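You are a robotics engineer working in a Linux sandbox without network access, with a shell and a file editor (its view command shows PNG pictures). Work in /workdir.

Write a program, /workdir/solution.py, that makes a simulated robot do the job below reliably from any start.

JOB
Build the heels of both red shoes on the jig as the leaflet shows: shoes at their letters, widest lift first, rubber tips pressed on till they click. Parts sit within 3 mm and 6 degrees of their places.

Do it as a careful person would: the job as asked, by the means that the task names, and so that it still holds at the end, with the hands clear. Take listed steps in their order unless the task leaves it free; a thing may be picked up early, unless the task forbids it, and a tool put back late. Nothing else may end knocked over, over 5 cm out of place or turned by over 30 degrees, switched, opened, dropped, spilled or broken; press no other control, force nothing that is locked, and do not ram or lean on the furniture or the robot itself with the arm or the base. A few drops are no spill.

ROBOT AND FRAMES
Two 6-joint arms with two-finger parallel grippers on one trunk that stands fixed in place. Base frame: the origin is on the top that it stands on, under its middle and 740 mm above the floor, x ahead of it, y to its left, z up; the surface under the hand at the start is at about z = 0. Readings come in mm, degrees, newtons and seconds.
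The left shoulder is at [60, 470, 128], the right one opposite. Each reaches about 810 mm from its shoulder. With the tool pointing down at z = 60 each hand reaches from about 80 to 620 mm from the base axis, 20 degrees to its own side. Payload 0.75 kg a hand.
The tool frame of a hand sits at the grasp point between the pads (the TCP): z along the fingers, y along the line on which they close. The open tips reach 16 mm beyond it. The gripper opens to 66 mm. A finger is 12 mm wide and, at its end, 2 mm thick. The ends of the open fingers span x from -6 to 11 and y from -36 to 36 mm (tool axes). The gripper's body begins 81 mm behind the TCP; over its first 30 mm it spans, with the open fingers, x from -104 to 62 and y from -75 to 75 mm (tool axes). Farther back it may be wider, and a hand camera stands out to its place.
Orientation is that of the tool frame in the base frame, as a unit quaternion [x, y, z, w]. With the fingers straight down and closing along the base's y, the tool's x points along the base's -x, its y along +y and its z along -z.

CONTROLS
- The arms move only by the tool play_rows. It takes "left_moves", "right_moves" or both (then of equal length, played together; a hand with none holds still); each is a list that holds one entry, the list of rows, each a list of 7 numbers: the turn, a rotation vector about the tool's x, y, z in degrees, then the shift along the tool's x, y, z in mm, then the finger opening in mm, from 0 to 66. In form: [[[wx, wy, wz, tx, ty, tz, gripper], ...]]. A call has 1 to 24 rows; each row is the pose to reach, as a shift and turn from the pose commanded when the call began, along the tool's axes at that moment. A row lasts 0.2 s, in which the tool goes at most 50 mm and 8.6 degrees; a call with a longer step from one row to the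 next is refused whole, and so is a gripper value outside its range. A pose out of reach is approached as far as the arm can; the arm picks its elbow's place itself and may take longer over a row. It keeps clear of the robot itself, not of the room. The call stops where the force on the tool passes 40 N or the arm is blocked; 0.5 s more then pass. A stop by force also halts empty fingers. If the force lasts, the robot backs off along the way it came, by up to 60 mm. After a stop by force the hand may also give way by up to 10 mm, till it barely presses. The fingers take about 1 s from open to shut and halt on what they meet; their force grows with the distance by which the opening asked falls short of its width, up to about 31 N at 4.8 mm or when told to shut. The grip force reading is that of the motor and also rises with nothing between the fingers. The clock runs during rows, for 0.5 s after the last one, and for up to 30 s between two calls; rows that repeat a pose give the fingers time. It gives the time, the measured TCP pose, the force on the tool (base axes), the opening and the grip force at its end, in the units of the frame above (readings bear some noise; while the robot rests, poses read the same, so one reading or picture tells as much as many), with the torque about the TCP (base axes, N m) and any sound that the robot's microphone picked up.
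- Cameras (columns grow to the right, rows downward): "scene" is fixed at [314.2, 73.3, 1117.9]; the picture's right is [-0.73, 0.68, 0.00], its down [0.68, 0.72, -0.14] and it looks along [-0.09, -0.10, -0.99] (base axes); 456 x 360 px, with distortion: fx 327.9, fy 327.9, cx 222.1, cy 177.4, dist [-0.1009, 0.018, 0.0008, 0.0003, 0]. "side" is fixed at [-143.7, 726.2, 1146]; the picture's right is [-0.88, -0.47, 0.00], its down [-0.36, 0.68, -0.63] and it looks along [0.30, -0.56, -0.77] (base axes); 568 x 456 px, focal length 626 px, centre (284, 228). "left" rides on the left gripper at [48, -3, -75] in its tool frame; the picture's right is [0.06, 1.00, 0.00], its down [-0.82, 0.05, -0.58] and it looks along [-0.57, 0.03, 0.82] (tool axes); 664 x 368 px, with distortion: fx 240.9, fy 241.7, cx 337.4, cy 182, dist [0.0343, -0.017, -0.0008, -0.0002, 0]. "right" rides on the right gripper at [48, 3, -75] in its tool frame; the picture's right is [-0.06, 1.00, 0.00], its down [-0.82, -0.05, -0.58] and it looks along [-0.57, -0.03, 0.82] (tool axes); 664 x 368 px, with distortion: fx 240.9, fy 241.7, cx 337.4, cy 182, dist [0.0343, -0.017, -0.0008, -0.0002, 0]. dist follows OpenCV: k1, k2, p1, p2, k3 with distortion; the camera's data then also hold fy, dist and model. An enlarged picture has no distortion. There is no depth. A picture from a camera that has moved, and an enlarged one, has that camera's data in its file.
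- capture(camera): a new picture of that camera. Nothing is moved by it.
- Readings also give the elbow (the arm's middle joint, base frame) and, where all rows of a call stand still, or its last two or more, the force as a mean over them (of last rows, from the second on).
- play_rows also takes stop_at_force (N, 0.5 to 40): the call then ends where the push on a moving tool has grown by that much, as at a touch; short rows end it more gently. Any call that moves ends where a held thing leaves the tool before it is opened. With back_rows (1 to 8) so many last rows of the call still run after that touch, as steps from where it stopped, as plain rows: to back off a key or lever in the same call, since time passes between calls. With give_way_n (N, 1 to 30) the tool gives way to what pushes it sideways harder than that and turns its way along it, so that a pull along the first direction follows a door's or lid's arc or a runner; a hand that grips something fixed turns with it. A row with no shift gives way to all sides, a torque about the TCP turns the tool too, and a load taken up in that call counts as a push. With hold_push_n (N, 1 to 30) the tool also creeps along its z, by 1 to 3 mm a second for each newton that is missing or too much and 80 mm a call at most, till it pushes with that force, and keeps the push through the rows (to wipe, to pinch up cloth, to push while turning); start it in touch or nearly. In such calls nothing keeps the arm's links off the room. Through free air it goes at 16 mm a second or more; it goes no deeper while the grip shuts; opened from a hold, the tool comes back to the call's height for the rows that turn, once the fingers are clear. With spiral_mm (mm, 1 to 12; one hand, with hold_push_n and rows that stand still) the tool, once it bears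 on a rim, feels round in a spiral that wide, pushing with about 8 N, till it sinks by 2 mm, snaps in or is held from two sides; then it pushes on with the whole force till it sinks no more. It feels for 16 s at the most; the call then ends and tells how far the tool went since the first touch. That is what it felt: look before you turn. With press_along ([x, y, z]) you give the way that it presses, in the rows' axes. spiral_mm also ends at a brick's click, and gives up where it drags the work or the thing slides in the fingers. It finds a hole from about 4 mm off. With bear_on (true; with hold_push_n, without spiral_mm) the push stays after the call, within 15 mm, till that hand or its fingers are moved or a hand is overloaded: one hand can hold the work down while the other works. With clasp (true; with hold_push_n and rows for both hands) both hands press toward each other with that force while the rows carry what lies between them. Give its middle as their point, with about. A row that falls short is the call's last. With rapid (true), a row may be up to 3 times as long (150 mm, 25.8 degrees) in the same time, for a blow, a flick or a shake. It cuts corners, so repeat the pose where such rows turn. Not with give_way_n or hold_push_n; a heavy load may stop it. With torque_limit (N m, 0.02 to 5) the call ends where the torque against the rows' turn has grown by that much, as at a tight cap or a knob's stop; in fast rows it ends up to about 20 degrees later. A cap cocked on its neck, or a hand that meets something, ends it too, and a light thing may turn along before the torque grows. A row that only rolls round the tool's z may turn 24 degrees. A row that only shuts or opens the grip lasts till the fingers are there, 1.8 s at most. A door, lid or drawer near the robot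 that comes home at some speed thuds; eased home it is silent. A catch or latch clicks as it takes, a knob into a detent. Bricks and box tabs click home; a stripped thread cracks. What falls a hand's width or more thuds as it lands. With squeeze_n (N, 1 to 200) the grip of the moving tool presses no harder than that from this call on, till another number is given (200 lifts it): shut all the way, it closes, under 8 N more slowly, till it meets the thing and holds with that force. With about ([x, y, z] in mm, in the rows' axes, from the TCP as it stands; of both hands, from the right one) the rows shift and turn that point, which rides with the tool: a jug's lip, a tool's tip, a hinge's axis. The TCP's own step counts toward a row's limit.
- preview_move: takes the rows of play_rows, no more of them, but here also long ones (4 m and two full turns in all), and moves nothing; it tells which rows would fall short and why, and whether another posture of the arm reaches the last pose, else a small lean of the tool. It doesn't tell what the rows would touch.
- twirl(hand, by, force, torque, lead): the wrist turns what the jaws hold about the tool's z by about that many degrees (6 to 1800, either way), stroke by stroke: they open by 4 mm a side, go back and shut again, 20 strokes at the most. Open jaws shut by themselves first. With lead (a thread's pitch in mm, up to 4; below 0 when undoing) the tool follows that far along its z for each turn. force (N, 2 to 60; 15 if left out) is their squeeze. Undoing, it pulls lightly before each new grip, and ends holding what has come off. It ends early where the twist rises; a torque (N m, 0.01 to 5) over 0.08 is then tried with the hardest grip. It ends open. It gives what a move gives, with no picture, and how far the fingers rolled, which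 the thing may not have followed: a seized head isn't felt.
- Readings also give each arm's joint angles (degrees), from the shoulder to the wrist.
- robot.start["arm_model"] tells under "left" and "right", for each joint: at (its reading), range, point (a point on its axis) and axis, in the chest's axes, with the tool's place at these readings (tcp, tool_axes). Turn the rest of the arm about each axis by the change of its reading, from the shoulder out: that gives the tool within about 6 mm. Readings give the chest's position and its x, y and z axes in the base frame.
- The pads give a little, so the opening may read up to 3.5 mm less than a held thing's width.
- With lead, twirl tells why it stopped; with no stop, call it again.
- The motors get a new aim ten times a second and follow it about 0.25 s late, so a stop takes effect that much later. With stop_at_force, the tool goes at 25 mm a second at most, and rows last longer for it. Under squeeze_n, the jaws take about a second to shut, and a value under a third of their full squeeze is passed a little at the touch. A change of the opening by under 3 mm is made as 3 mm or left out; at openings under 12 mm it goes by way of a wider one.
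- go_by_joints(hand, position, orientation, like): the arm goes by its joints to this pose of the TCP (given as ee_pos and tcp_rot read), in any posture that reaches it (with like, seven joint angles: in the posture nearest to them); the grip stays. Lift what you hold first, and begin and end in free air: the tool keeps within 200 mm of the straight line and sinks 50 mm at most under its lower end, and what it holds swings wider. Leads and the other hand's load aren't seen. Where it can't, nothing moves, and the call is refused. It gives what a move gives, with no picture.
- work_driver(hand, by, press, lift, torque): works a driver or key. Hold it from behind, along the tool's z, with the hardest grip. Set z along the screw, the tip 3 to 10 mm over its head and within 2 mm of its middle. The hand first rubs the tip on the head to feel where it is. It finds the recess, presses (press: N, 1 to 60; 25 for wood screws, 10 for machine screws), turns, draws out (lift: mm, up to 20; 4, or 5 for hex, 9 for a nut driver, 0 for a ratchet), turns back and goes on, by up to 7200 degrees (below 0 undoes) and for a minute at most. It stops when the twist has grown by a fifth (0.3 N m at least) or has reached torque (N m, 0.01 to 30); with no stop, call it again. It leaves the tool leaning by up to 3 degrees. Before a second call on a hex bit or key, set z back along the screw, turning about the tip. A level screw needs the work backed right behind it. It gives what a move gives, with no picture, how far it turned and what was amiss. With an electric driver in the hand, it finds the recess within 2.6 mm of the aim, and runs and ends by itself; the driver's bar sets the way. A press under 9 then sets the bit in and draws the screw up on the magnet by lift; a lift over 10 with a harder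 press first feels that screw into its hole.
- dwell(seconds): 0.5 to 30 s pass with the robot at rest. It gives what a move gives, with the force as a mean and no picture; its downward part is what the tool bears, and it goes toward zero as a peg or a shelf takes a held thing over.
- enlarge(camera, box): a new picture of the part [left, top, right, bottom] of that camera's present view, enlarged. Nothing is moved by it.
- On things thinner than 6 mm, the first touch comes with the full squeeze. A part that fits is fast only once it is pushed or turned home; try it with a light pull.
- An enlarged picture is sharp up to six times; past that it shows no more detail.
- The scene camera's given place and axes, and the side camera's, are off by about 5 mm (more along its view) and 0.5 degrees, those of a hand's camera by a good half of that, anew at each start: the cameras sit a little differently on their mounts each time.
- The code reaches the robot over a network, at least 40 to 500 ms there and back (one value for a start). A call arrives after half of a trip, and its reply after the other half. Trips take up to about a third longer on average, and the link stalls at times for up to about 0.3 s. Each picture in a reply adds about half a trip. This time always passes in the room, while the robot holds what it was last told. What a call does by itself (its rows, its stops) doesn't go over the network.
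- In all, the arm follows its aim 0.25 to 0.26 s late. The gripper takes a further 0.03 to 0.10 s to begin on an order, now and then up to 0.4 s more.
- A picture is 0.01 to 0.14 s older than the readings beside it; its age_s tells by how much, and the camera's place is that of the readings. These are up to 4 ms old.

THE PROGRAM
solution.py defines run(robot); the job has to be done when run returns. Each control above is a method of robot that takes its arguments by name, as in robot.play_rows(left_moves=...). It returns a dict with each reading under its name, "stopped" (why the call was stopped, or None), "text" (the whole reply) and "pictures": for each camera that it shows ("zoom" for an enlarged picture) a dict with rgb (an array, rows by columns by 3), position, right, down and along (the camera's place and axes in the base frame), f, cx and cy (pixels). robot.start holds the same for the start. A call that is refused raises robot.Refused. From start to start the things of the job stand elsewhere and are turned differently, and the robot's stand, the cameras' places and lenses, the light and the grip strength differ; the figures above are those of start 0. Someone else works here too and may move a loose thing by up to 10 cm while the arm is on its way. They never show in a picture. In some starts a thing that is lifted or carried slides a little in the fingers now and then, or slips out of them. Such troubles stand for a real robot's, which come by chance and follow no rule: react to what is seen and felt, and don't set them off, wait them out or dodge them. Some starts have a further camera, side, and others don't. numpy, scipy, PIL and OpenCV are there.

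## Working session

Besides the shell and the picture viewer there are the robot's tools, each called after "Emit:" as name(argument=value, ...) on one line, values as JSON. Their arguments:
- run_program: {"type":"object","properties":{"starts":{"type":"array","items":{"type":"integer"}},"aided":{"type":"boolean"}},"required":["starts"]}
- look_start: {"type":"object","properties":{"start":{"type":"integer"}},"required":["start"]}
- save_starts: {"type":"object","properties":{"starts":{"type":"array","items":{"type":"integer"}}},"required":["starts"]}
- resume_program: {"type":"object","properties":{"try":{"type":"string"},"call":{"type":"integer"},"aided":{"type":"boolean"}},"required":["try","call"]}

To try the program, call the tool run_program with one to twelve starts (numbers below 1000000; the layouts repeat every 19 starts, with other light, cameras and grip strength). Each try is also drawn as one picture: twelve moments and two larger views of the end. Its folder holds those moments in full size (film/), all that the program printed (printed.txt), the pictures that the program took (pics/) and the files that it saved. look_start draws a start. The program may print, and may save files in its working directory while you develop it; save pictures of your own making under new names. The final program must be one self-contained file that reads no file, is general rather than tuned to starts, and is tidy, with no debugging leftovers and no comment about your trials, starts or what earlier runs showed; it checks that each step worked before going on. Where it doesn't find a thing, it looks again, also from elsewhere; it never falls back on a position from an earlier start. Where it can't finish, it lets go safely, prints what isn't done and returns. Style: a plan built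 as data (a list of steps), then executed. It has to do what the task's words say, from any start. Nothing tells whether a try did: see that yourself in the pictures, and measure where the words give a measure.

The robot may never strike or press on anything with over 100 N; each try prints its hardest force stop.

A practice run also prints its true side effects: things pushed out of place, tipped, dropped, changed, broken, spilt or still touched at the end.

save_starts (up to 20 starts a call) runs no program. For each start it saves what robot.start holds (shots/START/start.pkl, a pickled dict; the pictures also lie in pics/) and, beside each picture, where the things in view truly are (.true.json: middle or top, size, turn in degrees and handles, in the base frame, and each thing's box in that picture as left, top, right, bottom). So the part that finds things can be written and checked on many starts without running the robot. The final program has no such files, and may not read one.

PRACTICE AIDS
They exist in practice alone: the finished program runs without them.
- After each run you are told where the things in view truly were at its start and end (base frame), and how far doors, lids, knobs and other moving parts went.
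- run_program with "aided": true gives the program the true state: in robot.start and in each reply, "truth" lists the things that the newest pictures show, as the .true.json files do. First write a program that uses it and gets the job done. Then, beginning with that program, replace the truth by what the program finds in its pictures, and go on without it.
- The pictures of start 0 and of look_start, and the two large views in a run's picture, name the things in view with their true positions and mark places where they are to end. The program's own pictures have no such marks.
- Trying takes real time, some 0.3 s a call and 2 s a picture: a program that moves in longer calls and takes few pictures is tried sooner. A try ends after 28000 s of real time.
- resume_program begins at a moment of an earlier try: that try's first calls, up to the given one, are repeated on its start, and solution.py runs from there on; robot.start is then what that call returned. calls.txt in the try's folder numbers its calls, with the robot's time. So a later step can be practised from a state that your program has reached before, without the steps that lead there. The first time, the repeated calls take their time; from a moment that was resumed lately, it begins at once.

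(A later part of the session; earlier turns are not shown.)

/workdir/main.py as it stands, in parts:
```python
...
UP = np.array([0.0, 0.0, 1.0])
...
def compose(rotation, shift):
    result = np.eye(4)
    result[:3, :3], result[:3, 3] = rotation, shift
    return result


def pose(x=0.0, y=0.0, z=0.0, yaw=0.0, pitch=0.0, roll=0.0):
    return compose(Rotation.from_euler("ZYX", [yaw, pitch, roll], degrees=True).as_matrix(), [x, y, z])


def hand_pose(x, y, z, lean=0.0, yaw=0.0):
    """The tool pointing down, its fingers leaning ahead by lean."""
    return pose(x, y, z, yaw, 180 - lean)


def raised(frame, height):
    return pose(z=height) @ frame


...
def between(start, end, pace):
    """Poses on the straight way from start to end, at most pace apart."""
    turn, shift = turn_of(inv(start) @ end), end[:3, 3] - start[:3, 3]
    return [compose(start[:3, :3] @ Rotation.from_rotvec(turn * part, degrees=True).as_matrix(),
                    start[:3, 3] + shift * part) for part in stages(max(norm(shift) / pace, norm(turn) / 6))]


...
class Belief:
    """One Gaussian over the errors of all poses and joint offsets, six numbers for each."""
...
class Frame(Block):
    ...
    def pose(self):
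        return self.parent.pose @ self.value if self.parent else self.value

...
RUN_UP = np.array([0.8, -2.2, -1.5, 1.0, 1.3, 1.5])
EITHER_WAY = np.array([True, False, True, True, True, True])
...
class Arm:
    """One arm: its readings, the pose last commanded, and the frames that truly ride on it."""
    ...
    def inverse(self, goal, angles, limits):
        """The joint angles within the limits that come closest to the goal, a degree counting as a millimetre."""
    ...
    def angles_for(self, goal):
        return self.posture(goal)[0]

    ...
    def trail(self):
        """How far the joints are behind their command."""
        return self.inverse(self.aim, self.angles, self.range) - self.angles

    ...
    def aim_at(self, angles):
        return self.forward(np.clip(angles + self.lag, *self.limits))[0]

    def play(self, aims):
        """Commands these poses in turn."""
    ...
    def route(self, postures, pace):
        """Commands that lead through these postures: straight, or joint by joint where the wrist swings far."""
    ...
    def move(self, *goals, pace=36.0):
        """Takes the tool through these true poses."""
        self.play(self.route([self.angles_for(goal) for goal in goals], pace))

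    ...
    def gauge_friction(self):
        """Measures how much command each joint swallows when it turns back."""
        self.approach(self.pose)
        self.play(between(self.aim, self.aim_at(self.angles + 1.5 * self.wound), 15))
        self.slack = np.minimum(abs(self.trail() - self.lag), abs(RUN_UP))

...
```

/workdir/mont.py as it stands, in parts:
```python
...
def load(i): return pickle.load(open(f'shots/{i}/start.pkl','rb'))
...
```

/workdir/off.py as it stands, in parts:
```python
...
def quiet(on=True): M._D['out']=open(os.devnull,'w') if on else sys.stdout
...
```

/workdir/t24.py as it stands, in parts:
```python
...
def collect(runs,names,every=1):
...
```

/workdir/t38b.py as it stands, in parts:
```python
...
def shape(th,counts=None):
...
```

```bash
cd /workdir && cat > t85.py <<'E'
import sys,off,numpy as np
from numpy.linalg import inv
M=off.M; off.quiet()
np.set_printoptions(precision=2,suppress=True,linewidth=220)
from scipy.spatial.transform import Rotation as R
def replay(run,side):
    O=off.Off(run); arm=O.job.arms[side]; aim=arm.reading.copy(); n=-1; out=[]
    for i,(k,kw,r) in enumerate(O.R['log']):
        if k=='capture': n+=1; continue
        if side+'_moves' not in kw: continue
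        rows=np.array(kw[side+'_moves'][0]); aims=[aim@M.compose(R.from_rotvec(x[:3],degrees=True).as_matrix(),x[3:6]) for x in rows]; aim=aims[-1]
        rd=M.compose(R.from_quat(r[side+'_tcp_rot']).as_matrix(),r[side+'_ee_pos'])
        q=arm.inverse(rd,np.array(r[side+'_joint angles'])[M.JOINTS],arm.range); c=arm.inverse(aim,q,arm.range)
        out.append(dict(n=n,i=i,rows=len(rows),q=q,c=c,F=np.array(r[side+'_contact_force']),pos=rd[:3,3],aim=aim[:3,3],raw=np.array(r[side+'_joint angles']),w=r[side+'_width']))
    return out
if __name__=='__main__':
  a,b=int(sys.argv[2]),int(sys.argv[3])
  for o in replay(sys.argv[1],sys.argv[4]):
    if a<=o['n']<=b: print(o['n'],o['rows'],o['q'],'trail',o['c']-o['q'],'F',o['F'],o['pos'],o['raw'][[2,4]])
E
python t85.py 037_start334 88 94 right; python t85.py 038_start354 126 130 right;  python t85.py 038_start354 139 144 right; python t85.py 038_start343 93 104 right
```

```text
88 24 [ 77.12  35.51  50.21 -24.56  93.26  76.49] trail [-0.26 -0.29  1.05  0.27 -0.31  0.38] F [-0.7 -0.5  1.5] [257.8  22.5 178.2] [  0.  -24.5]
88 2 [ 77.07  35.86  50.23 -24.66  93.35  76.5 ] trail [-0.29 -0.42  1.19  0.27 -0.53  0.53] F [0.3 2.7 3.4] [258.5  22.2 175.1] [  0.  -24.7]
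89 10 [ 76.93  34.95  53.86 -24.44  90.06  77.67] trail [-0.27 -0.4   1.12  0.36 -0.41  0.42] F [-0.6 -1.2  1.8] [259.2  22.  164.2] [  0.  -24.4]
90 10 [ 76.96  35.07  54.02 -24.02  90.59  77.66] trail [-0.32 -0.63  1.    0.15 -0.86  0.34] F [-2.  -5.9 -1.4] [257.1  20.2 161.6] [  0.  -24.1]
91 10 [ 76.93  34.41  54.42 -23.83  89.46  77.7 ] trail [-0.32 -0.19  0.71 -0.09 -0.14  0.22] F [0.4 2.7 2.3] [257.3  22.5 165.3] [  0.  -23.9]
92 10 [ 76.86  34.93  53.91 -24.32  90.44  77.29] trail [-0.28 -0.57  1.1   0.26 -0.83  0.54] F [-1.9 -6.7 -0.6] [259.1  20.4 163.9] [  0.  -24.3]
93 5 [ 76.83  35.02  54.57 -24.37  88.99  78.09] trail [-0.26 -0.78  2.35  0.33 -1.42  0.47] F [-0.6  3.8  6.4] [260.2  23.2 159.7] [  0.  -24.4]
93 3 [ 76.89  34.57  55.41 -24.45  87.91  78.23] trail [-0.31 -0.31  1.88  0.4  -0.68  0.49] F [ 1.2  5.8 10.1] [260.1  24.2 159.6] [  0.  -24.5]
94 1 [ 76.87  34.77  56.03 -24.49  87.79  78.19] trail [-0.3  -0.51  1.25  0.44 -0.56  0.53] F [0.4 2.  2.7] [260.   22.7 154.5] [  0.  -24.5]
94 8 [ 76.81  34.95  49.81 -24.45  93.01  75.56] trail [-0.23 -0.38  0.26  0.21 -0.38  0.23] F [ -1.6 -11.   -3.8] [260.5  22.9 185.3] [  0.  -24.5]
126 24 [ 75.34  33.03  51.43 -15.97  92.5   74.17] trail [-0.47  0.06 -0.04  0.31 -0.16  0.  ] F [-0.8 -2.2 -1.1] [245.3  21.1 184.4] [  0. -16.]
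126 3 [ 75.07  33.54  51.5  -16.3   92.28  74.35] trail [-0.4   0.09  0.26  0.39 -0.27  0.2 ] F [-1.4 -2.5  1.2] [248.9  20.9 179.7] [  0.  -16.2]
127 10 [ 74.81  32.7   55.22 -15.92  88.58  75.72] trail [-0.32 -0.05  0.62  0.07 -0.51  0.46] F [-0.9 -5.3 -1. ] [250.2  21.3 167.6] [  0. -16.]
128 10 [ 75.23  31.42  58.1  -17.3   85.83  76.33] trail [-0.52 -0.09  0.48  0.43 -0.39 -0.09] F [-1.  -3.5  0.3] [250.8  21.  165.6] [  0.  -17.3]
129 5 [ 75.04  31.46  58.87 -17.38  84.85  76.31] trail [-0.48 -0.09  0.81  0.78 -0.56 -0.  ] F [-0.6  1.   1.6] [252.8  21.2 161.3] [  0.  -17.3]
129 3 [ 75.02  31.48  58.98 -17.33  84.5   76.36] trail [-0.46 -0.09  1.07  0.72 -0.57  0.06] F [-0.5  5.8  7.8] [253.   22.  160.6] [  0.  -17.3]
130 1 [ 75.03  31.37  59.18 -17.49  84.49  76.38] trail [-0.47  0.01  0.86  0.88 -0.55  0.03] F [0.3 1.9 1.2] [253.3  21.2 160.6] [  0.  -17.5]
130 7 [ 74.85  31.37  54.87 -17.37  88.47  74.36] trail [-0.27  0.1  -0.59  0.25 -0.05 -0.36] F [-1.9 -7.1 -3.7] [254.6  20.5 183.2] [  0.  -17.4]
139 11 [ 75.13  30.77  55.52 -17.04  88.14  74.82] trail [-0.52  0.37 -0.02  0.15  0.03  0.14] F [0.8 1.9 2.2] [250.8  20.4 184.8] [  0.  -17.1]
140 10 [ 74.96  30.9   57.79 -17.46  85.91  75.23] trail [-0.42  0.2   0.53  0.38 -0.37  0.3 ] F [-0.8  1.   2.2] [253.7  20.3 172.2] [  0.  -17.5]
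141 10 [ 75.02  30.7   58.58 -17.13  85.44  75.33] trail [-0.38  0.21  0.32  0.23 -0.35  0.23] F [-0.4 -1.8  0.8] [251.8  19.8 169.4] [  0.  -17.1]
142 10 [ 75.08  30.76  58.64 -17.19  85.07  75.34] trail [-0.41  0.1   0.21  0.16 -0.06  0.2 ] F [-2.5 -3.4 -0.3] [251.8  21.  168.7] [  0.  -17.2]
143 5 [ 75.12  30.75  59.84 -17.22  83.85  75.87] trail [-0.46  0.11  0.31  0.14  0.03  0.14] F [-0.7  3.7  4.1] [251.5  21.4 162.5] [  0.  -17.2]
144 1 [ 75.13  30.78  59.78 -17.35  83.95  75.75] trail [-0.48  0.09  0.37  0.27 -0.07  0.26] F [-0.7 -0.6 -0.2] [251.8  21.2 162.7] [  0.  -17.4]
144 7 [ 75.    30.94  54.36 -17.42  88.73  73.86] trail [-0.29  0.17 -0.3   0.39 -0.08 -0.58] F [-2.7 -8.4 -1.5] [253.5  21.1 189.9] [  0.  -17.4]
93 10 [ 50.42   6.93 120.9  -24.42  41.02  54.64] trail [-0.2   0.52  0.41 -0.21  0.05  0.42] F [1.2 1.  2.8] [ 342.7 -213.2   47.9] [  0.  -24.3]
94 7 [ 49.77   9.58 121.19 -25.79  38.14  55.87] trail [-0.23  0.67  0.07 -0.08  0.19  0.26] F [ 0.1 -0.5  2.4] [ 347.9 -212.9   31.3] [  0.  -25.7]
95 1 [ 49.73   9.62 121.21 -25.71  38.23  55.78] trail [-0.19  0.62  0.05 -0.16  0.1   0.35] F [-0.7  0.3  2.2] [ 347.7 -213.5   30.8] [  0.  -25.7]
95 8 [ 49.53   5.37 119.61 -22.98  44.67  51.87] trail [-0.   -0.62 -0.71  0.07  0.46 -0.52] F [ 0.5 -0.6 -4.2] [ 345.4 -220.1   61.7] [  0. -23.]
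96 24 [ 76.96  34.15  51.65 -23.19  91.57  72.58] trail [-0.43 -0.12  1.01  0.33 -0.57  0.28] F [0.5 1.7 1.9] [255.1  23.6 181.4] [  0.  -23.2]
96 2 [ 76.84  34.08  52.64 -23.21  90.79  72.8 ] trail [-0.38  0.17  0.17  0.24  0.09  0.21] F [0.8 2.4 1.5] [256.2  23.  176.9] [  0.  -23.2]
97 10 [ 76.46  33.6   55.11 -22.57  88.32  73.58] trail [-0.27  0.06  0.66  0.03 -0.26  0.49] F [-1.2 -1.7  1.1] [257.6  23.  167.5] [  0.  -22.6]
98 6 [ 76.63  33.3   57.05 -23.29  86.31  74.84] trail [-0.3   0.26  1.48  0.4  -0.74  0.3 ] F [-0.2  5.6 11.7] [258.5  23.7 161.1] [  0.  -23.3]
98 3 [ 76.61  33.26  57.11 -23.26  86.15  74.74] trail [-0.29  0.31  1.77  0.35 -0.92  0.54] F [ 0.4  1.8 11.2] [258.6  24.  161.1] [  0.  -23.4]
99 7 [ 76.66  33.4   54.79 -23.67  89.33  73.69] trail [-0.35  0.01 -0.38  0.42  0.   -0.44] F [-1.7 -8.7 -2.7] [258.7  20.2 172.4] [  0.  -23.6]
101 10 [ 77.    33.24  53.42 -23.72  90.14  73.42] trail [-0.32 -0.15  0.84  0.11 -0.4   0.4 ] F [-1.  -3.3 -0.2] [256.2  22.4 181.2] [  0.  -23.8]
102 10 [ 77.03  32.91  56.52 -24.06  87.37  74.37] trail [-0.33  0.06  0.78  0.34 -0.4   0.48] F [ 0.  -0.1  1.9] [257.   22.3 168.4] [  0. -24.]
103 6 [ 77.07  32.9   58.9  -24.1   85.12  75.4 ] trail [-0.4   0.29  0.45  0.41 -0.16  0.29] F [0.3 1.  2.1] [256.6  22.6 156. ] [  0.  -24.1]
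103 3 [ 77.07  33.    59.2  -24.11  84.76  75.57] trail [-0.4   0.21  0.39  0.42 -0.05  0.23] F [0.3 4.1 5.8] [256.6  22.9 153.6] [  0.  -24.1]
104 1 [ 76.85  33.01  59.15 -23.87  84.8   75.54] trail [-0.17  0.2   0.44  0.17 -0.09  0.25] F [-0.1 -1.3  1.4] [257.8  22.3 153.4] [  0.  -23.9]
104 8 [ 76.88  33.26  52.4  -24.    92.03  72.91] trail [-0.36  0.05 -0.42  0.53 -0.07 -0.44] F [-1.5 -6.9 -1.6] [257.2  18.2 186.6] [  0.  -23.9]
```

```bash
cd /workdir && cat > t86.py <<'E'
import glob,re,sys,collections,numpy as np
np.set_printoptions(precision=1,suppress=True,linewidth=220)
rows=[]
for d in sorted(glob.glob('runs/03[2-9]_*')+glob.glob('runs/04*')):
    try: L=open(d+'/trace.txt').read().split('\n')
    except: continue
    if '034_start205' in d or '034_start210' in d: continue
    steps=[i for i,l in enumerate(L) if l.startswith('STEP')]+[len(L)]
    for a,b in zip(steps,steps[1:]):
        m=re.match(r'STEP put the (.*) on the (\w+) shoe',L[a])
        if not m: continue
        for i in range(a,b):
            if L[i].startswith(' == advance'):
                k=i-1
                while L[k].startswith('  play'): k-=1
                P=re.findall(r'\[([^\]]*)\]',L[k+1]); pos=np.array(P[0].split(),float)
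                if pos[2]<100 or ' w 6' in L[k+1]: continue
                if not L[k].startswith('    '): continue
                kk=k
                while not L[kk].startswith('  play'): kk-=1
                P0=re.findall(r'\[([^\]]*)\]',L[kk])
                miss=np.array(re.findall(r'\[([^\]]*)\]',L[i])[0].split(),float)
                nxt=' '.join(L[i+1:i+8]); fail='did not go on' in nxt
                nl=sum(L[x].startswith('PIC') for x in range(a,i))
                rows.append((d[5:],m[2],m[1],pos,miss,fail,np.array(P0[3].split(),float),np.array(P0[0].split(),float),nl)); break
for side in ('right','left'):
  for lo,hi in ((-100,-50),(-50,0),(0,50),(50,100),(100,150)):
    R=[r for r in rows if r[1]==side and lo<r[3][1]<hi]
    if not R: continue
    m=np.array([r[4] for r in R]); print(side,lo,len(R),'fails',sum(r[5] for r in R),'miss mean',m.mean(0),'sd',m.std(0),'F before',np.mean([r[6] for r in R],0),np.std([r[6] for r in R],0),'corr',np.corrcoef(m[:,1],[r[6][1] for r in R])[0,1].round(2),'looks',np.mean([r[8] for r in R]).round(1))
for r in rows:
    if r[5]: print(r[0],r[1],r[2],r[3],'miss',r[4],'F before',r[6],'moved',r[3]-r[7])
E
python t86.py
```

```text
right -100 25 fails 0 miss mean [ 0.3 -0.1 -0. ] sd [0.3 0.4 0.7] F before [-0.2  0.5  1.9] [0.6 1.1 0.7] corr 0.2 looks 6.6
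right -50 40 fails 0 miss mean [ 0.3  0.  -0.5] sd [0.3 0.4 1. ] F before [-0.4  0.2  1.5] [0.8 1.5 0.9] corr -0.28 looks 6.8
right 0 171 fails 17 miss mean [0.  0.5 0.4] sd [0.7 0.8 3. ] F before [-0.3 -0.   1.5] [0.7 1.9 0.9] corr -0.27 looks 6.7
left 0 25 fails 0 miss mean [ 0.3  0.  -0.1] sd [0.3 0.3 1.2] F before [-0.1 -0.7  1.8] [0.7 1.3 0.9] corr -0.16 looks 7.0
left 50 40 fails 0 miss mean [ 0.2  0.  -0.2] sd [0.3 0.4 0.7] F before [-0.4 -0.4  1.4] [0.6 1.  0.8] corr -0.04 looks 6.9
left 100 153 fails 0 miss mean [ 0.3  0.  -0.1] sd [0.3 0.6 0.6] F before [-0.4 -0.4  1.7] [0.6 0.8 0.7] corr -0.12 looks 7.1
032_start153 right cream lift [258.7  31.4 157.8] miss [0.8 1.1 9.5] F before [-0.6  0.7  1.6] moved [ 0.9  0.5 -6.2]
035_start210 right cream lift [261.1  36.4 157.5] miss [ 0.2  3.9 11. ] F before [-2.2 -4.4 -0.3] moved [ 1.   3.8 -2.8]
036_start310 right grey lift [251.1  17.2 159.8] miss [-0.3  2.   7. ] F before [-2.1 -2.4  0.6] moved [ -0.2   1.3 -10.2]
036_start311 right grey lift [254.8  25.  163.9] miss [ 0.4  1.9 10.4] F before [0.1 1.9 1.7] moved [ 0.6  2.2 -5.2]
036_start311 right grey lift [254.2  25.9 164. ] miss [ 0.4  2.6 10.5] F before [-0.9  0.7  2.1] moved [-0.2  1.8 -6.1]
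036_start311 right grey lift [254.1  24.9 163.7] miss [ 1.   1.5 10.1] F before [0.6 0.7 2.1] moved [ 0.   1.2 -5. ]
036_start311 right grey lift [253.1  26.3 163.9] miss [ 0.4  3.1 10.3] F before [0.  1.9 2.1] moved [ 0.7  1.9 -6.5]
036_start311 right grey lift [253.   25.6 163.7] miss [ 0.8  2.2 10. ] F before [-1.   1.3  2.1] moved [-0.1  1.7 -6.6]
036_start311 right grey lift [252.4  25.9 163.7] miss [0.5 2.4 9.9] F before [-1.4 -1.9  1.2] moved [ 0.2  2.3 -4.7]
036_start311 right grey lift [251.7  26.2 163.7] miss [0.2 2.9 9.9] F before [-1.4  0.3  1.5] moved [ 0.   2.2 -6. ]
036_start311 right rubber tip [257.2  24.4 161.2] miss [1.9 0.8 1.1] F before [-0.7  2.2  1.6] moved [ 1.5  1.4 -4.5]
037_start335 right rubber tip [255.3  15.8 162.4] miss [ 3.6 -1.4  2.4] F before [0.9 2.3 1.2] moved [ 3.4 -2.4 -7.9]
037_start341 right rubber tip [257.8  19.2 161. ] miss [2.1 1.4 1.3] F before [-0.5 -3.8 -0.6] moved [ 1.3  0.1 -6.9]
038_start334 right grey lift [251.5  24.7 162.1] miss [1.8 1.  9. ] F before [0.7 1.3 1.5] moved [ 1.6 -0.1 -4.7]
038_start343 right grey lift [257.8  33.4 159. ] miss [1.5 1.  6.8] F before [-1.2 -1.7  1.1] moved [ 1.   0.6 -6.6]
038_start353 right brown lift [252.2  26.  158.5] miss [ 2.2  2.  10.1] F before [1.1 1.1 2.5] moved [ 2.1  0.4 -7.6]
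038_start356 right cream lift [252.3  28.3 157.8] miss [-0.   1.8  8.6] F before [-0.1 -1.2  0.9] moved [ 0.6  1.4 -8. ]
```

```bash
cd /workdir && cat mk.py && cat > ex3.py <<'E'

import pickle
def run(robot):
    arm = Arm(robot, "right", Belief()); left = Arm(robot, "left", Belief())
    left.move(hand_pose(290, 330, 240))
    arm.move(hand_pose(300, -200, 200)); arm.gauge_friction(); rnd = np.random.default_rng(0); out = []
    def approach(goal, ramp, scale, via=()):
        self = arm; angles = self.angles_for(goal); run_up = RUN_UP * scale
        leaving = self.angles_for(pose(*10 * UP) @ goal) - angles
        run_up = np.where(EITHER_WAY & (leaving * RUN_UP < -0.1 * RUN_UP ** 2), -run_up, run_up)
        self.lag += (np.sign(self.wound) - np.sign(run_up)) * self.slack / 2
        self.wound, again = run_up, abs(angles - self.visited).max() < 3
        aims = self.route([self.angles_for(way) for way in via] + [angles + run_up], 36)
        self.play(aims + [self.aim_at(angles + run_up * part) for part in ramp])
        tr = self.trail(); self.lag += (np.clip(tr, -12, 12) - self.lag) * (0.6 if again else 1)
        self.visited = angles
    R0 = (1, 0.7, 0.45, 0.25, 0.1, 0, 0); R1 = (1, 1, 1, .85, .7, .56, .43, .32, .22, .14, .08, .04, .015, 0, 0)
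    V = dict(A=(R0, 1), B=(R1, 1), C=(R1, np.array([1.5, 1.3, 2, 1.5, 2, 1.3])), D=((1, 1, .5, 0, 0, 0), 1))
    for rep in range(7):
        for name, (ramp, scale) in V.items():
            G = hand_pose(255 + rnd.uniform(-3, 3), 22 + rnd.uniform(-3, 3), 166, 20); rec = []
            arm.move(hand_pose(300, -100, 200, 20))
            def note(g): rec.append(np.r_[(arm.pose - g)[:3, 3], arm.force, arm.trail()])
            approach(raised(G, 15), ramp, scale); note(raised(G, 15))
            for k in range(3): approach(G, ramp, scale); note(G)
            for d in (5, 15):
                end = arm.aim_at(arm.angles_for(raised(G, -d))); arm.play(between(arm.aim, end, 5) + [end]); note(raised(G, -d))
            out.append((name, np.array(rec)))
    pickle.dump((out, arm.slack), open("out.pkl", "wb"))
E
python mk.py final && cat main.py ex3.py > solution.py
```

```text
import glob,sys
s=''.join(open(f).read() for f in sorted(glob.glob('/workdir/src/*.py'))).rstrip('\n')+'\n'
open('/workdir/main.py','w').write(s)
if len(sys.argv)>1 and sys.argv[1]=='final': open('/workdir/solution.py','w').write(s)
elif len(sys.argv)>1: open('/workdir/solution.py','w').write(s+'\n\n'+open('/workdir/dbg.py').read()+'\n'+' '.join(sys.argv[2:])+'\n')
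```

Emit:
run_program(starts=[334,311,343,354])

```text
start 334: the program ran to its end; ended at 549 s after 200 calls; force stops 0; side effects: none; picture: runs/039_start334/film.png
truly, at the start (base frame, mm): heeling jig middle [330.0, 75.0, 59.0], turned -90.0 degrees; left red shoe middle [329.0, 279.0, 73.0], turned -5.0 degrees; brown heel lift middle [336.0, 378.0, 20.0], turned -5.0 degrees; cream heel lift middle [252.0, 386.0, 20.0], turned -5.0 degrees; orange heel lift middle [421.0, 370.0, 20.0], turned -5.0 degrees; grey heel lift middle [344.0, 460.0, 20.0], turned -5.0 degrees; right red shoe middle [340.0, -105.0, 73.0], turned 6.0 degrees; brown heel lift middle [441.0, -277.0, 20.0], turned 6.0 degrees; cream heel lift middle [356.0, -286.0, 20.0], turned 6.0 degrees; orange heel lift middle [264.0, -212.0, 20.0], turned 6.0 degrees; grey heel lift middle [348.0, -204.0, 20.0], turned 6.0 degrees; rubber heel tip middle [428.0, 452.0, 20.0], turned -5.0 degrees; rubber heel tip middle [272.0, -294.0, 20.0], turned 6.0 degrees; right heel parts board middle [349.0, -192.0, 51.0], turned -84.0 degrees; left heel parts board middle [337.0, 366.0, 51.0], turned -95.0 degrees; leaflet middle [624.0, 59.0, 133.0], turned -96.0 degrees
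truly, at the end (base frame, mm): heeling jig middle [330.0, 75.0, 59.0], turned -90.0 degrees; left red shoe middle [329.0, 279.0, 73.0], turned -5.0 degrees; brown heel lift middle [336.0, 378.0, 20.0], turned -5.0 degrees; cream heel lift middle [252.0, 386.0, 20.0], turned -5.0 degrees; orange heel lift middle [421.0, 370.0, 20.0], turned -5.0 degrees; grey heel lift middle [344.0, 460.0, 20.0], turned -5.0 degrees; right red shoe middle [340.0, -105.0, 73.0], turned 6.0 degrees; brown heel lift middle [441.0, -277.0, 20.0], turned 6.0 degrees; cream heel lift middle [356.0, -286.0, 20.0], turned 6.0 degrees; orange heel lift middle [264.0, -212.0, 20.0], turned 6.0 degrees; grey heel lift middle [348.0, -204.0, 20.0], turned 6.0 degrees; rubber heel tip middle [428.0, 452.0, 20.0], turned -5.0 degrees; rubber heel tip middle [272.0, -294.0, 20.0], turned 6.0 degrees; left heel parts board middle [337.0, 366.0, 51.0], turned -95.0 degrees; right heel parts board middle [349.0, -192.0, 51.0], turned -84.0 degrees; duster middle [264.0, 605.0, 19.0], its own corners [[333.0, 650.0, 1.0], [312.0, 576.0, 18.0], [174.0, 554.0, 1.0], [177.0, 636.0, 11.0]], 24% lying open

start 311: the program ran to its end; ended at 567 s after 200 calls; force stops 0; side effects: none; picture: runs/039_start311/film.png
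truly, at the start (base frame, mm): heeling jig middle [330.0, 75.0, 59.0], turned -90.0 degrees; left red shoe middle [347.0, 248.0, 73.0], turned 1.0 degrees; brown heel lift middle [344.0, 347.0, 20.0], turned 1.0 degrees; cream heel lift middle [259.0, 346.0, 20.0], turned 1.0 degrees; orange heel lift middle [429.0, 348.0, 20.0], turned 1.0 degrees; grey heel lift middle [343.0, 429.0, 20.0], turned 1.0 degrees; right red shoe middle [340.0, -109.0, 73.0], turned 1.0 degrees; brown heel lift middle [425.0, -290.0, 20.0], turned 1.0 degrees; cream heel lift middle [340.0, -291.0, 20.0], turned 1.0 degrees; orange heel lift middle [255.0, -209.0, 20.0], turned 1.0 degrees; grey heel lift middle [340.0, -209.0, 20.0], turned 1.0 degrees; rubber heel tip middle [428.0, 430.0, 20.0], turned 1.0 degrees; rubber heel tip middle [256.0, -291.0, 20.0], turned 1.0 degrees; right heel parts board middle [341.0, -197.0, 51.0], turned -89.0 degrees; left heel parts board middle [346.0, 335.0, 51.0], turned -89.0 degrees; leaflet middle [594.0, 86.0, 133.0], turned -90.0 degrees
truly, at the end (base frame, mm): heeling jig middle [330.0, 75.0, 59.0], turned -90.0 degrees; left red shoe middle [347.0, 248.0, 73.0], turned 1.0 degrees; brown heel lift middle [344.0, 347.0, 20.0], turned 1.0 degrees; cream heel lift middle [259.0, 346.0, 20.0], turned 1.0 degrees; orange heel lift middle [429.0, 348.0, 20.0], turned 1.0 degrees; grey heel lift middle [343.0, 429.0, 20.0], turned 1.0 degrees; right red shoe middle [340.0, -109.0, 73.0], turned 1.0 degrees; brown heel lift middle [425.0, -290.0, 20.0], turned 1.0 degrees; cream heel lift middle [340.0, -291.0, 20.0], turned 1.0 degrees; orange heel lift middle [255.0, -209.0, 20.0], turned 1.0 degrees; grey heel lift middle [340.0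, -209.0, 20.0], turned 1.0 degrees; rubber heel tip middle [428.0, 430.0, 20.0], turned 1.0 degrees; rubber heel tip middle [256.0, -291.0, 20.0], turned 1.0 degrees; left heel parts board middle [346.0, 335.0, 51.0], turned -89.0 degrees; right heel parts board middle [341.0, -197.0, 51.0], turned -89.0 degrees; leaflet middle [594.0, 86.0, 133.0], turned -90.0 degrees

start 343: the program ran to its end; ended at 575 s after 200 calls; force stops 0; side effects: none; picture: runs/039_start343/film.png
truly, at the start (base frame, mm): heeling jig middle [330.0, 75.0, 59.0], turned -90.0 degrees; left red shoe middle [343.0, 246.0, 73.0], turned -2.0 degrees; brown heel lift middle [345.0, 345.0, 20.0], turned -2.0 degrees; cream heel lift middle [260.0, 349.0, 20.0], turned -2.0 degrees; orange heel lift middle [430.0, 342.0, 20.0], turned -2.0 degrees; grey heel lift middle [349.0, 427.0, 20.0], turned -2.0 degrees; right red shoe middle [327.0, -114.0, 73.0], turned 7.0 degrees; brown heel lift middle [432.0, -283.0, 20.0], turned 7.0 degrees; cream heel lift middle [348.0, -294.0, 20.0], turned 7.0 degrees; orange heel lift middle [253.0, -223.0, 20.0], turned 7.0 degrees; grey heel lift middle [338.0, -212.0, 20.0], turned 7.0 degrees; rubber heel tip middle [434.0, 424.0, 20.0], turned -2.0 degrees; rubber heel tip middle [264.0, -304.0, 20.0], turned 7.0 degrees; right heel parts board middle [338.0, -200.0, 51.0], turned -83.0 degrees; leaflet middle [614.0, -9.0, 133.0], turned -94.0 degrees; left heel parts board middle [347.0, 333.0, 51.0], turned -92.0 degrees
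truly, at the end (base frame, mm): heeling jig middle [330.0, 75.0, 59.0], turned -90.0 degrees; left red shoe middle [343.0, 246.0, 73.0], turned -2.0 degrees; brown heel lift middle [345.0, 345.0, 20.0], turned -2.0 degrees; cream heel lift middle [260.0, 349.0, 20.0], turned -2.0 degrees; orange heel lift middle [430.0, 342.0, 20.0], turned -2.0 degrees; grey heel lift middle [349.0, 427.0, 20.0], turned -2.0 degrees; right red shoe middle [327.0, -114.0, 73.0], turned 7.0 degrees; brown heel lift middle [432.0, -283.0, 20.0], turned 7.0 degrees; cream heel lift middle [348.0, -294.0, 20.0], turned 7.0 degrees; orange heel lift middle [253.0, -223.0, 20.0], turned 7.0 degrees; grey heel lift middle [338.0, -212.0, 20.0], turned 7.0 degrees; rubber heel tip middle [434.0, 424.0, 20.0], turned -2.0 degrees; rubber heel tip middle [264.0, -304.0, 20.0], turned 7.0 degrees; left heel parts board middle [347.0, 333.0, 51.0], turned -92.0 degrees; right heel parts board middle [338.0, -200.0, 51.0], turned -83.0 degrees; duster middle [264.0, 605.0, 19.0], its own corners [[333.0, 650.0, 1.0], [312.0, 576.0, 18.0], [174.0, 554.0, 1.0], [177.0, 636.0, 11.0]], 24% lying open

start 354: the program ran to its end; ended at 593 s after 200 calls; force stops 0; side effects: none; picture: runs/039_start354/film.png
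truly, at the start (base frame, mm): heeling jig middle [330.0, 75.0, 59.0], turned -90.0 degrees; left red shoe middle [338.0, 262.0, 73.0], turned 2.0 degrees; brown heel lift middle [334.0, 361.0, 20.0], turned 2.0 degrees; cream heel lift middle [249.0, 359.0, 20.0], turned 2.0 degrees; orange heel lift middle [419.0, 363.0, 20.0], turned 2.0 degrees; grey heel lift middle [332.0, 443.0, 20.0], turned 2.0 degrees; right red shoe middle [336.0, -97.0, 73.0], turned 0.0 degrees; brown heel lift middle [418.0, -279.0, 20.0], turned 0.0 degrees; cream heel lift middle [334.0, -278.0, 20.0], turned 0.0 degrees; orange heel lift middle [249.0, -196.0, 20.0], turned 0.0 degrees; grey heel lift middle [334.0, -196.0, 20.0], turned 0.0 degrees; rubber heel tip middle [417.0, 445.0, 20.0], turned 2.0 degrees; rubber heel tip middle [249.0, -278.0, 20.0], turned 0.0 degrees; right heel parts board middle [335.0, -184.0, 51.0], turned -90.0 degrees; left heel parts board middle [336.0, 349.0, 51.0], turned -88.0 degrees; leaflet middle [632.0, 36.0, 133.0], turned -92.0 degrees
truly, at the end (base frame, mm): heeling jig middle [330.0, 75.0, 59.0], turned -90.0 degrees; left red shoe middle [338.0, 262.0, 73.0], turned 2.0 degrees; brown heel lift middle [334.0, 361.0, 20.0], turned 2.0 degrees; cream heel lift middle [249.0, 359.0, 20.0], turned 2.0 degrees; orange heel lift middle [419.0, 363.0, 20.0], turned 2.0 degrees; grey heel lift middle [332.0, 443.0, 20.0], turned 2.0 degrees; right red shoe middle [336.0, -97.0, 73.0], turned 0.0 degrees; brown heel lift middle [418.0, -279.0, 20.0], turned 0.0 degrees; cream heel lift middle [334.0, -278.0, 20.0], turned 0.0 degrees; orange heel lift middle [249.0, -196.0, 20.0], turned 0.0 degrees; grey heel lift middle [334.0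, -196.0, 20.0], turned 0.0 degrees; rubber heel tip middle [417.0, 445.0, 20.0], turned 2.0 degrees; rubber heel tip middle [249.0, -278.0, 20.0], turned 0.0 degrees; left heel parts board middle [336.0, 349.0, 51.0], turned -88.0 degrees; right heel parts board middle [335.0, -184.0, 51.0], turned -90.0 degrees; duster middle [264.0, 605.0, 19.0], its own corners [[333.0, 650.0, 1.0], [312.0, 576.0, 18.0], [174.0, 554.0, 1.0], [177.0, 636.0, 11.0]], 24% lying open
```

```bash
cd /workdir && python mk.py dev; cat > t87.py <<'E'
import pickle,glob,sys,numpy as np
np.set_printoptions(precision=2,suppress=True,linewidth=220)
allr={}
for f in sorted(glob.glob(f'runs/{sys.argv[1]}_*/out.pkl')):
    out,slack=pickle.load(open(f,'rb')); print(f,slack)
    for n,r in out: allr.setdefault(n,[]).append(r)
for n,r in allr.items():
    r=np.array(r); print(n)
    for k in range(r.shape[1]): print('  ',k,'miss',r[:,k,:3].mean(0),'sd',r[:,k,:3].std(0),'rms xy %.2f'%np.sqrt((r[:,k,:2]**2).sum(1).mean()),'max %.1f'%np.hypot(*r[:,k,:2].T).max(),'Fy %.1f %.1f'%(r[:,k,4].mean(),r[:,k,4].std()),'trail',r[:,k,6:].mean(0),r[:,k,6:].std(0))
E
python t87.py 039
```

```text
runs/039_start311/out.pkl [0.57 1.13 0.8  0.46 0.15 0.27]
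runs/039_start334/out.pkl [0.46 0.94 0.65 0.21 0.09 0.39]
runs/039_start343/out.pkl [0.1  1.22 0.57 0.69 0.09 0.36]
runs/039_start354/out.pkl [0.67 1.07 1.04 0.05 0.19 0.65]
A
   0 miss [-0.22  0.04 -1.12] sd [0.8  0.94 1.41] rms xy 1.25 max 2.5 Fy -0.2 2.4 trail [-0.38  0.25  0.16  0.23  0.    0.15] [0.11 0.23 0.39 0.09 0.27 0.12]
   1 miss [-0.05  0.04  0.26] sd [0.81 1.   1.16] rms xy 1.29 max 2.5 Fy -0.6 2.3 trail [-0.38  0.17  0.36  0.24 -0.17  0.16] [0.1  0.21 0.35 0.13 0.25 0.18]
   2 miss [-0.04 -0.43 -0.28] sd [0.84 0.86 1.67] rms xy 1.28 max 2.8 Fy -0.6 2.4 trail [-0.38  0.26  0.14  0.26 -0.07  0.11] [0.11 0.16 0.34 0.08 0.17 0.14]
   3 miss [0.09 0.   0.14] sd [0.75 0.66 1.2 ] rms xy 1.00 max 2.1 Fy -0.6 2.0 trail [-0.38  0.22  0.26  0.27 -0.13  0.14] [0.13 0.19 0.32 0.1  0.22 0.13]
   4 miss [ 0.79  0.24 -0.15] sd [0.47 0.76 1.22] rms xy 1.22 max 2.2 Fy 0.6 1.5 trail [-0.32  0.07  0.47  0.3  -0.22  0.15] [0.12 0.19 0.32 0.13 0.27 0.18]
   5 miss [ 1.06  0.14 -0.22] sd [0.45 0.58 1.3 ] rms xy 1.30 max 2.6 Fy 1.4 1.0 trail [-0.29  0.06  0.48  0.32 -0.23  0.11] [0.11 0.18 0.3  0.11 0.25 0.15]
B
   0 miss [ 0.    0.01 -0.78] sd [0.76 0.7  1.55] rms xy 1.04 max 1.9 Fy -0.4 2.7 trail [-0.39  0.19  0.16  0.29 -0.06  0.11] [0.11 0.23 0.35 0.11 0.28 0.16]
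   1 miss [-0.08 -0.3  -0.26] sd [0.83 0.89 1.58] rms xy 1.25 max 2.1 Fy -1.4 2.8 trail [-0.39  0.18  0.17  0.29 -0.15  0.11] [0.1  0.2  0.27 0.1  0.26 0.13]
   2 miss [ 0.03 -0.05 -0.2 ] sd [0.75 0.83 1.72] rms xy 1.12 max 2.5 Fy -2.3 3.2 trail [-0.38  0.17  0.18  0.27 -0.15  0.15] [0.11 0.22 0.27 0.13 0.24 0.19]
   3 miss [0.18 0.38 0.51] sd [0.67 0.72 1.43] rms xy 1.07 max 2.1 Fy -0.7 2.1 trail [-0.38  0.19  0.23  0.28 -0.07  0.17] [0.09 0.21 0.34 0.11 0.26 0.21]
   4 miss [ 0.69  0.01 -0.21] sd [0.53 0.49 1.36] rms xy 1.00 max 2.0 Fy 0.9 2.2 trail [-0.32  0.07  0.37  0.31 -0.2   0.15] [0.08 0.19 0.34 0.14 0.26 0.21]
   5 miss [0.83 0.19 0.32] sd [0.53 0.6  1.58] rms xy 1.16 max 1.9 Fy 1.7 1.0 trail [-0.3   0.08  0.46  0.28 -0.23  0.18] [0.09 0.18 0.36 0.14 0.27 0.18]
C
   0 miss [-0.15  0.04 -0.11] sd [0.68 0.65 1.38] rms xy 0.95 max 1.7 Fy -0.8 2.9 trail [-0.38  0.21  0.16  0.24 -0.05  0.12] [0.11 0.22 0.36 0.1  0.3  0.19]
   1 miss [0.17 0.14 0.43] sd [0.54 0.8  1.69] rms xy 0.99 max 2.2 Fy -0.3 2.6 trail [-0.37  0.23  0.2   0.27 -0.03  0.15] [0.1  0.19 0.38 0.11 0.26 0.24]
   2 miss [ 0.25 -0.18  0.23] sd [0.75 0.85 1.6 ] rms xy 1.17 max 2.0 Fy -0.3 1.7 trail [-0.34  0.26  0.19  0.27 -0.03  0.15] [0.1  0.22 0.38 0.12 0.23 0.19]
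   3 miss [-0.15 -0.07 -0.32] sd [0.74 0.64 1.48] rms xy 0.99 max 1.9 Fy -0.7 2.3 trail [-0.38  0.2   0.2   0.28 -0.09  0.09] [0.1  0.23 0.35 0.12 0.25 0.12]
   4 miss [0.61 0.19 0.11] sd [0.56 0.62 1.07] rms xy 1.05 max 2.1 Fy 1.5 1.2 trail [-0.33  0.03  0.54  0.32 -0.31  0.11] [0.11 0.25 0.33 0.14 0.25 0.15]
   5 miss [0.66 0.32 0.28] sd [0.58 0.7  1.46] rms xy 1.17 max 2.5 Fy 1.5 1.0 trail [-0.32  0.02  0.58  0.3  -0.32  0.14] [0.1  0.26 0.48 0.14 0.33 0.16]
D
   0 miss [-0.18  0.09  0.23] sd [0.97 0.89 1.62] rms xy 1.33 max 2.2 Fy -0.6 2.3 trail [-0.39  0.23  0.22  0.29 -0.07  0.1 ] [0.14 0.3  0.58 0.09 0.38 0.21]
   1 miss [0.37 0.06 0.33] sd [1.22 0.85 1.17] rms xy 1.53 max 3.6 Fy 0.3 1.5 trail [-0.33  0.22  0.32  0.23 -0.11  0.15] [0.12 0.26 0.42 0.11 0.24 0.17]
   2 miss [ 0.03 -0.14 -0.02] sd [1.08 0.95 1.27] rms xy 1.44 max 3.0 Fy -0.5 1.7 trail [-0.32  0.24  0.28  0.22 -0.11  0.13] [0.11 0.24 0.49 0.11 0.28 0.17]
   3 miss [-0.4   0.18  0.53] sd [0.79 0.91 1.24] rms xy 1.28 max 2.7 Fy 0.4 1.6 trail [-0.4   0.24  0.36  0.29 -0.17  0.11] [0.11 0.23 0.44 0.12 0.29 0.17]
   4 miss [ 0.23  0.02 -0.8 ] sd [0.75 0.66 1.3 ] rms xy 1.02 max 1.9 Fy 1.1 2.0 trail [-0.37  0.1   0.4   0.35 -0.21  0.09] [0.12 0.21 0.42 0.15 0.29 0.21]
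   5 miss [ 0.5   0.03 -0.68] sd [0.68 0.53 1.25] rms xy 1.00 max 1.8 Fy 1.4 1.5 trail [-0.35  0.08  0.46  0.35 -0.24  0.12] [0.1  0.2  0.39 0.15 0.29 0.23]
```

```bash
cd /workdir && cat > t88.py <<'E'
import sys,glob,pickle,numpy as np,t85,gc
np.set_printoptions(precision=2,suppress=True,linewidth=220)
res=[]
for d in sorted(glob.glob('runs/038_*')+glob.glob('runs/036_*')):
    for side in ('right','left'):
        R=t85.replay(d[5:],side)
        for a,b in zip(R,R[1:]):
            dz=b['aim'][2]-a['aim'][2]
            if b['n']==a['n']+1 and a['rows']>=10 and b['rows']<=8 and -25<dz<-4 and np.hypot(*(b['aim']-a['aim'])[:2])<12 and b['F'][2]<5:
                res.append((side,b['w']>60,b['pos'],a['c']-a['q'],b['c']-b['q'],b['c']-a['c'],b['q']))
        gc.collect()
pickle.dump(res,open('tmp/adv.pkl','wb'))
E
timeout 550 python t88.py; cat > t89.py <<'E'
import pickle,numpy as np
np.set_printoptions(precision=2,suppress=True,linewidth=220)
res=pickle.load(open('tmp/adv.pkl','rb'))
for side in ('right','left'):
  for op in (True,False):
    for st in (0,1):
      R=[r for r in res if r[0]==side and r[1]==op and (r[6][2]<66)==st and (op or r[2][2]>140)]
      if len(R)<5: continue
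      A=np.array([r[3] for r in R]);B=np.array([r[4] for r in R]);C=np.array([r[5] for r in R])
      print(side,'open' if op else 'held','stretched'*st,len(R)); print('  before',A.mean(0),A.std(0),'\n  change',(B-A).mean(0),(B-A).std(0),'\n  cmd',C.mean(0),C.std(0), '\n  q0 ratio %.2f'%((A[:,0]@B[:,0])/(A[:,0]@A[:,0])))
E
python t89.py
```

```text
right open  121
  before [-0.23  0.5   0.27 -0.27  0.08  0.09] [0.13 0.17 0.16 0.44 0.2  0.41] 
  change [-0.02 -0.01  0.    0.01 -0.18  0.04] [0.17 0.14 0.21 0.23 0.2  0.37] 
  cmd [-0.5   2.62  0.6  -0.88 -3.22  0.71] [0.47 0.48 0.63 0.74 0.62 0.62] 
  q0 ratio 1.05
right held  35
  before [-0.36  0.07  0.45  0.46 -0.09 -0.49] [0.09 0.17 0.23 0.17 0.23 0.15] 
  change [ 0.05 -0.12  0.17 -0.01 -0.18  0.12] [0.09 0.18 0.3  0.18 0.29 0.17] 
  cmd [-0.01  0.2   2.36  0.04 -2.61 -0.06] [0.08 0.26 0.64 0.18 0.67 0.19] 
  q0 ratio 0.86
right held stretched 78
  before [-0.38  0.2   0.43  0.18 -0.17  0.22] [0.1  0.58 0.4  0.2  0.27 0.26] 
  change [-0.03 -0.11  0.24  0.06 -0.19 -0.06] [0.09 0.15 0.38 0.14 0.29 0.2 ] 
  cmd [-0.02  0.05  2.29 -0.05 -2.2   0.74] [0.06 0.16 0.75 0.14 0.73 0.34] 
  q0 ratio 1.07
left open  120
  before [-0.22  0.41  0.15 -0.81  0.2   0.23] [0.12 0.17 0.22 0.69 0.21 0.48] 
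  change [ 0.06 -0.04  0.09  0.03 -0.14  0.18] [0.11 0.13 0.19 0.15 0.22 0.25] 
  cmd [-0.04  2.12  1.22 -0.03 -3.33  0.06] [0.14 0.42 0.37 0.2  0.5  0.29] 
  q0 ratio 0.78
left held  111
  before [-0.39  0.53  0.1   0.2   0.15 -0.42] [0.11 0.33 0.2  0.29 0.19 0.19] 
  change [ 0.04 -0.05  0.16  0.   -0.19  0.08] [0.07 0.13 0.2  0.13 0.2  0.15] 
  cmd [-0.02  0.4   2.01  0.01 -2.45 -0.05] [0.09 0.22 0.51 0.18 0.63 0.18] 
  q0 ratio 0.91
left held stretched 8
  before [-0.47 -0.12 -0.09  0.83  0.24 -0.5 ] [0.05 0.12 0.12 0.11 0.14 0.14] 
  change [ 0.05 -0.22  0.44 -0.05 -0.47  0.2 ] [0.06 0.15 0.21 0.15 0.24 0.17] 
  cmd [ 0.06  0.18  2.28 -0.16 -2.28 -0.02] [0.07 0.18 0.37 0.14 0.35 0.17] 
  q0 ratio 0.89
```

```bash
cd /workdir && cat > t90.py <<'E'
import glob,re,sys,collections,numpy as np
np.set_printoptions(precision=1,suppress=True,linewidth=220)
rows=[]
for d in sorted(glob.glob('runs/02[4-9]_*')+glob.glob('runs/03*')+glob.glob('runs/04*')):
    try: L=open(d+'/trace.txt').read().split('\n')
    except: continue
    last=None
    for i,l in enumerate(L):
        m=re.match(r'    \+ (\w+) rubber tip .* in \w+ shoe \[([^\]]*)\] ypr\[([^\]]*)\]',l)
        if m:
            v=np.array((m[2]+' '+m[3]).split(),float)
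            if last is not None and pressed: rows.append((d[5:],m[1],last,v,click,fmax)); 
            last=v; pressed=False; click=False; fmax=0
        elif l.startswith('  play') and ' w 0.0' in l and last is not None:
            F=np.array(re.findall(r'\[([^\]]*)\]',l)[3].split(),float); fmax=max(fmax,F[2])
            if F[2]>9: pressed=True
            if 'snap' in l or 'click' in l: click=True; pressed=True
        elif l.startswith('STEP put'): last=None
ok=[r for r in rows if r[4]]; print(len(rows),len(ok))
a=np.array([[np.hypot(*r[2][:2]),r[2][2]-28,r[5]] for r in ok]); print(np.percentile(a,[0,5,50,90,95,99,100],axis=0))
for r in rows:
    if not r[4] or r[2][2]>31.3 or np.hypot(*r[2][:2])>1.3: print(r[0],r[1],r[2],r[3],r[4],r[5])
E
python t90.py
```

```text
140 138
[[ 0.   0.7 18.8]
 [ 0.1  1.2 20. ]
 [ 0.4  1.7 23.4]
 [ 0.7  2.2 27. ]
 [ 0.9  2.4 27.6]
 [ 1.   3.  28.1]
 [ 1.3  3.3 28.2]]
036_start311 right [ 1.8  0.  31.8 -0.1 -0.6  0.1] [ 2.6  0.2 31.6  0.3 -0.7  0.4] False 25.8
038_start354 right [ 1.9  0.2 32.2  0.1 -0.4 -0.1] [ 2.9 -0.2 33.3  0.6 -0.4 13.6] False 31.5
```

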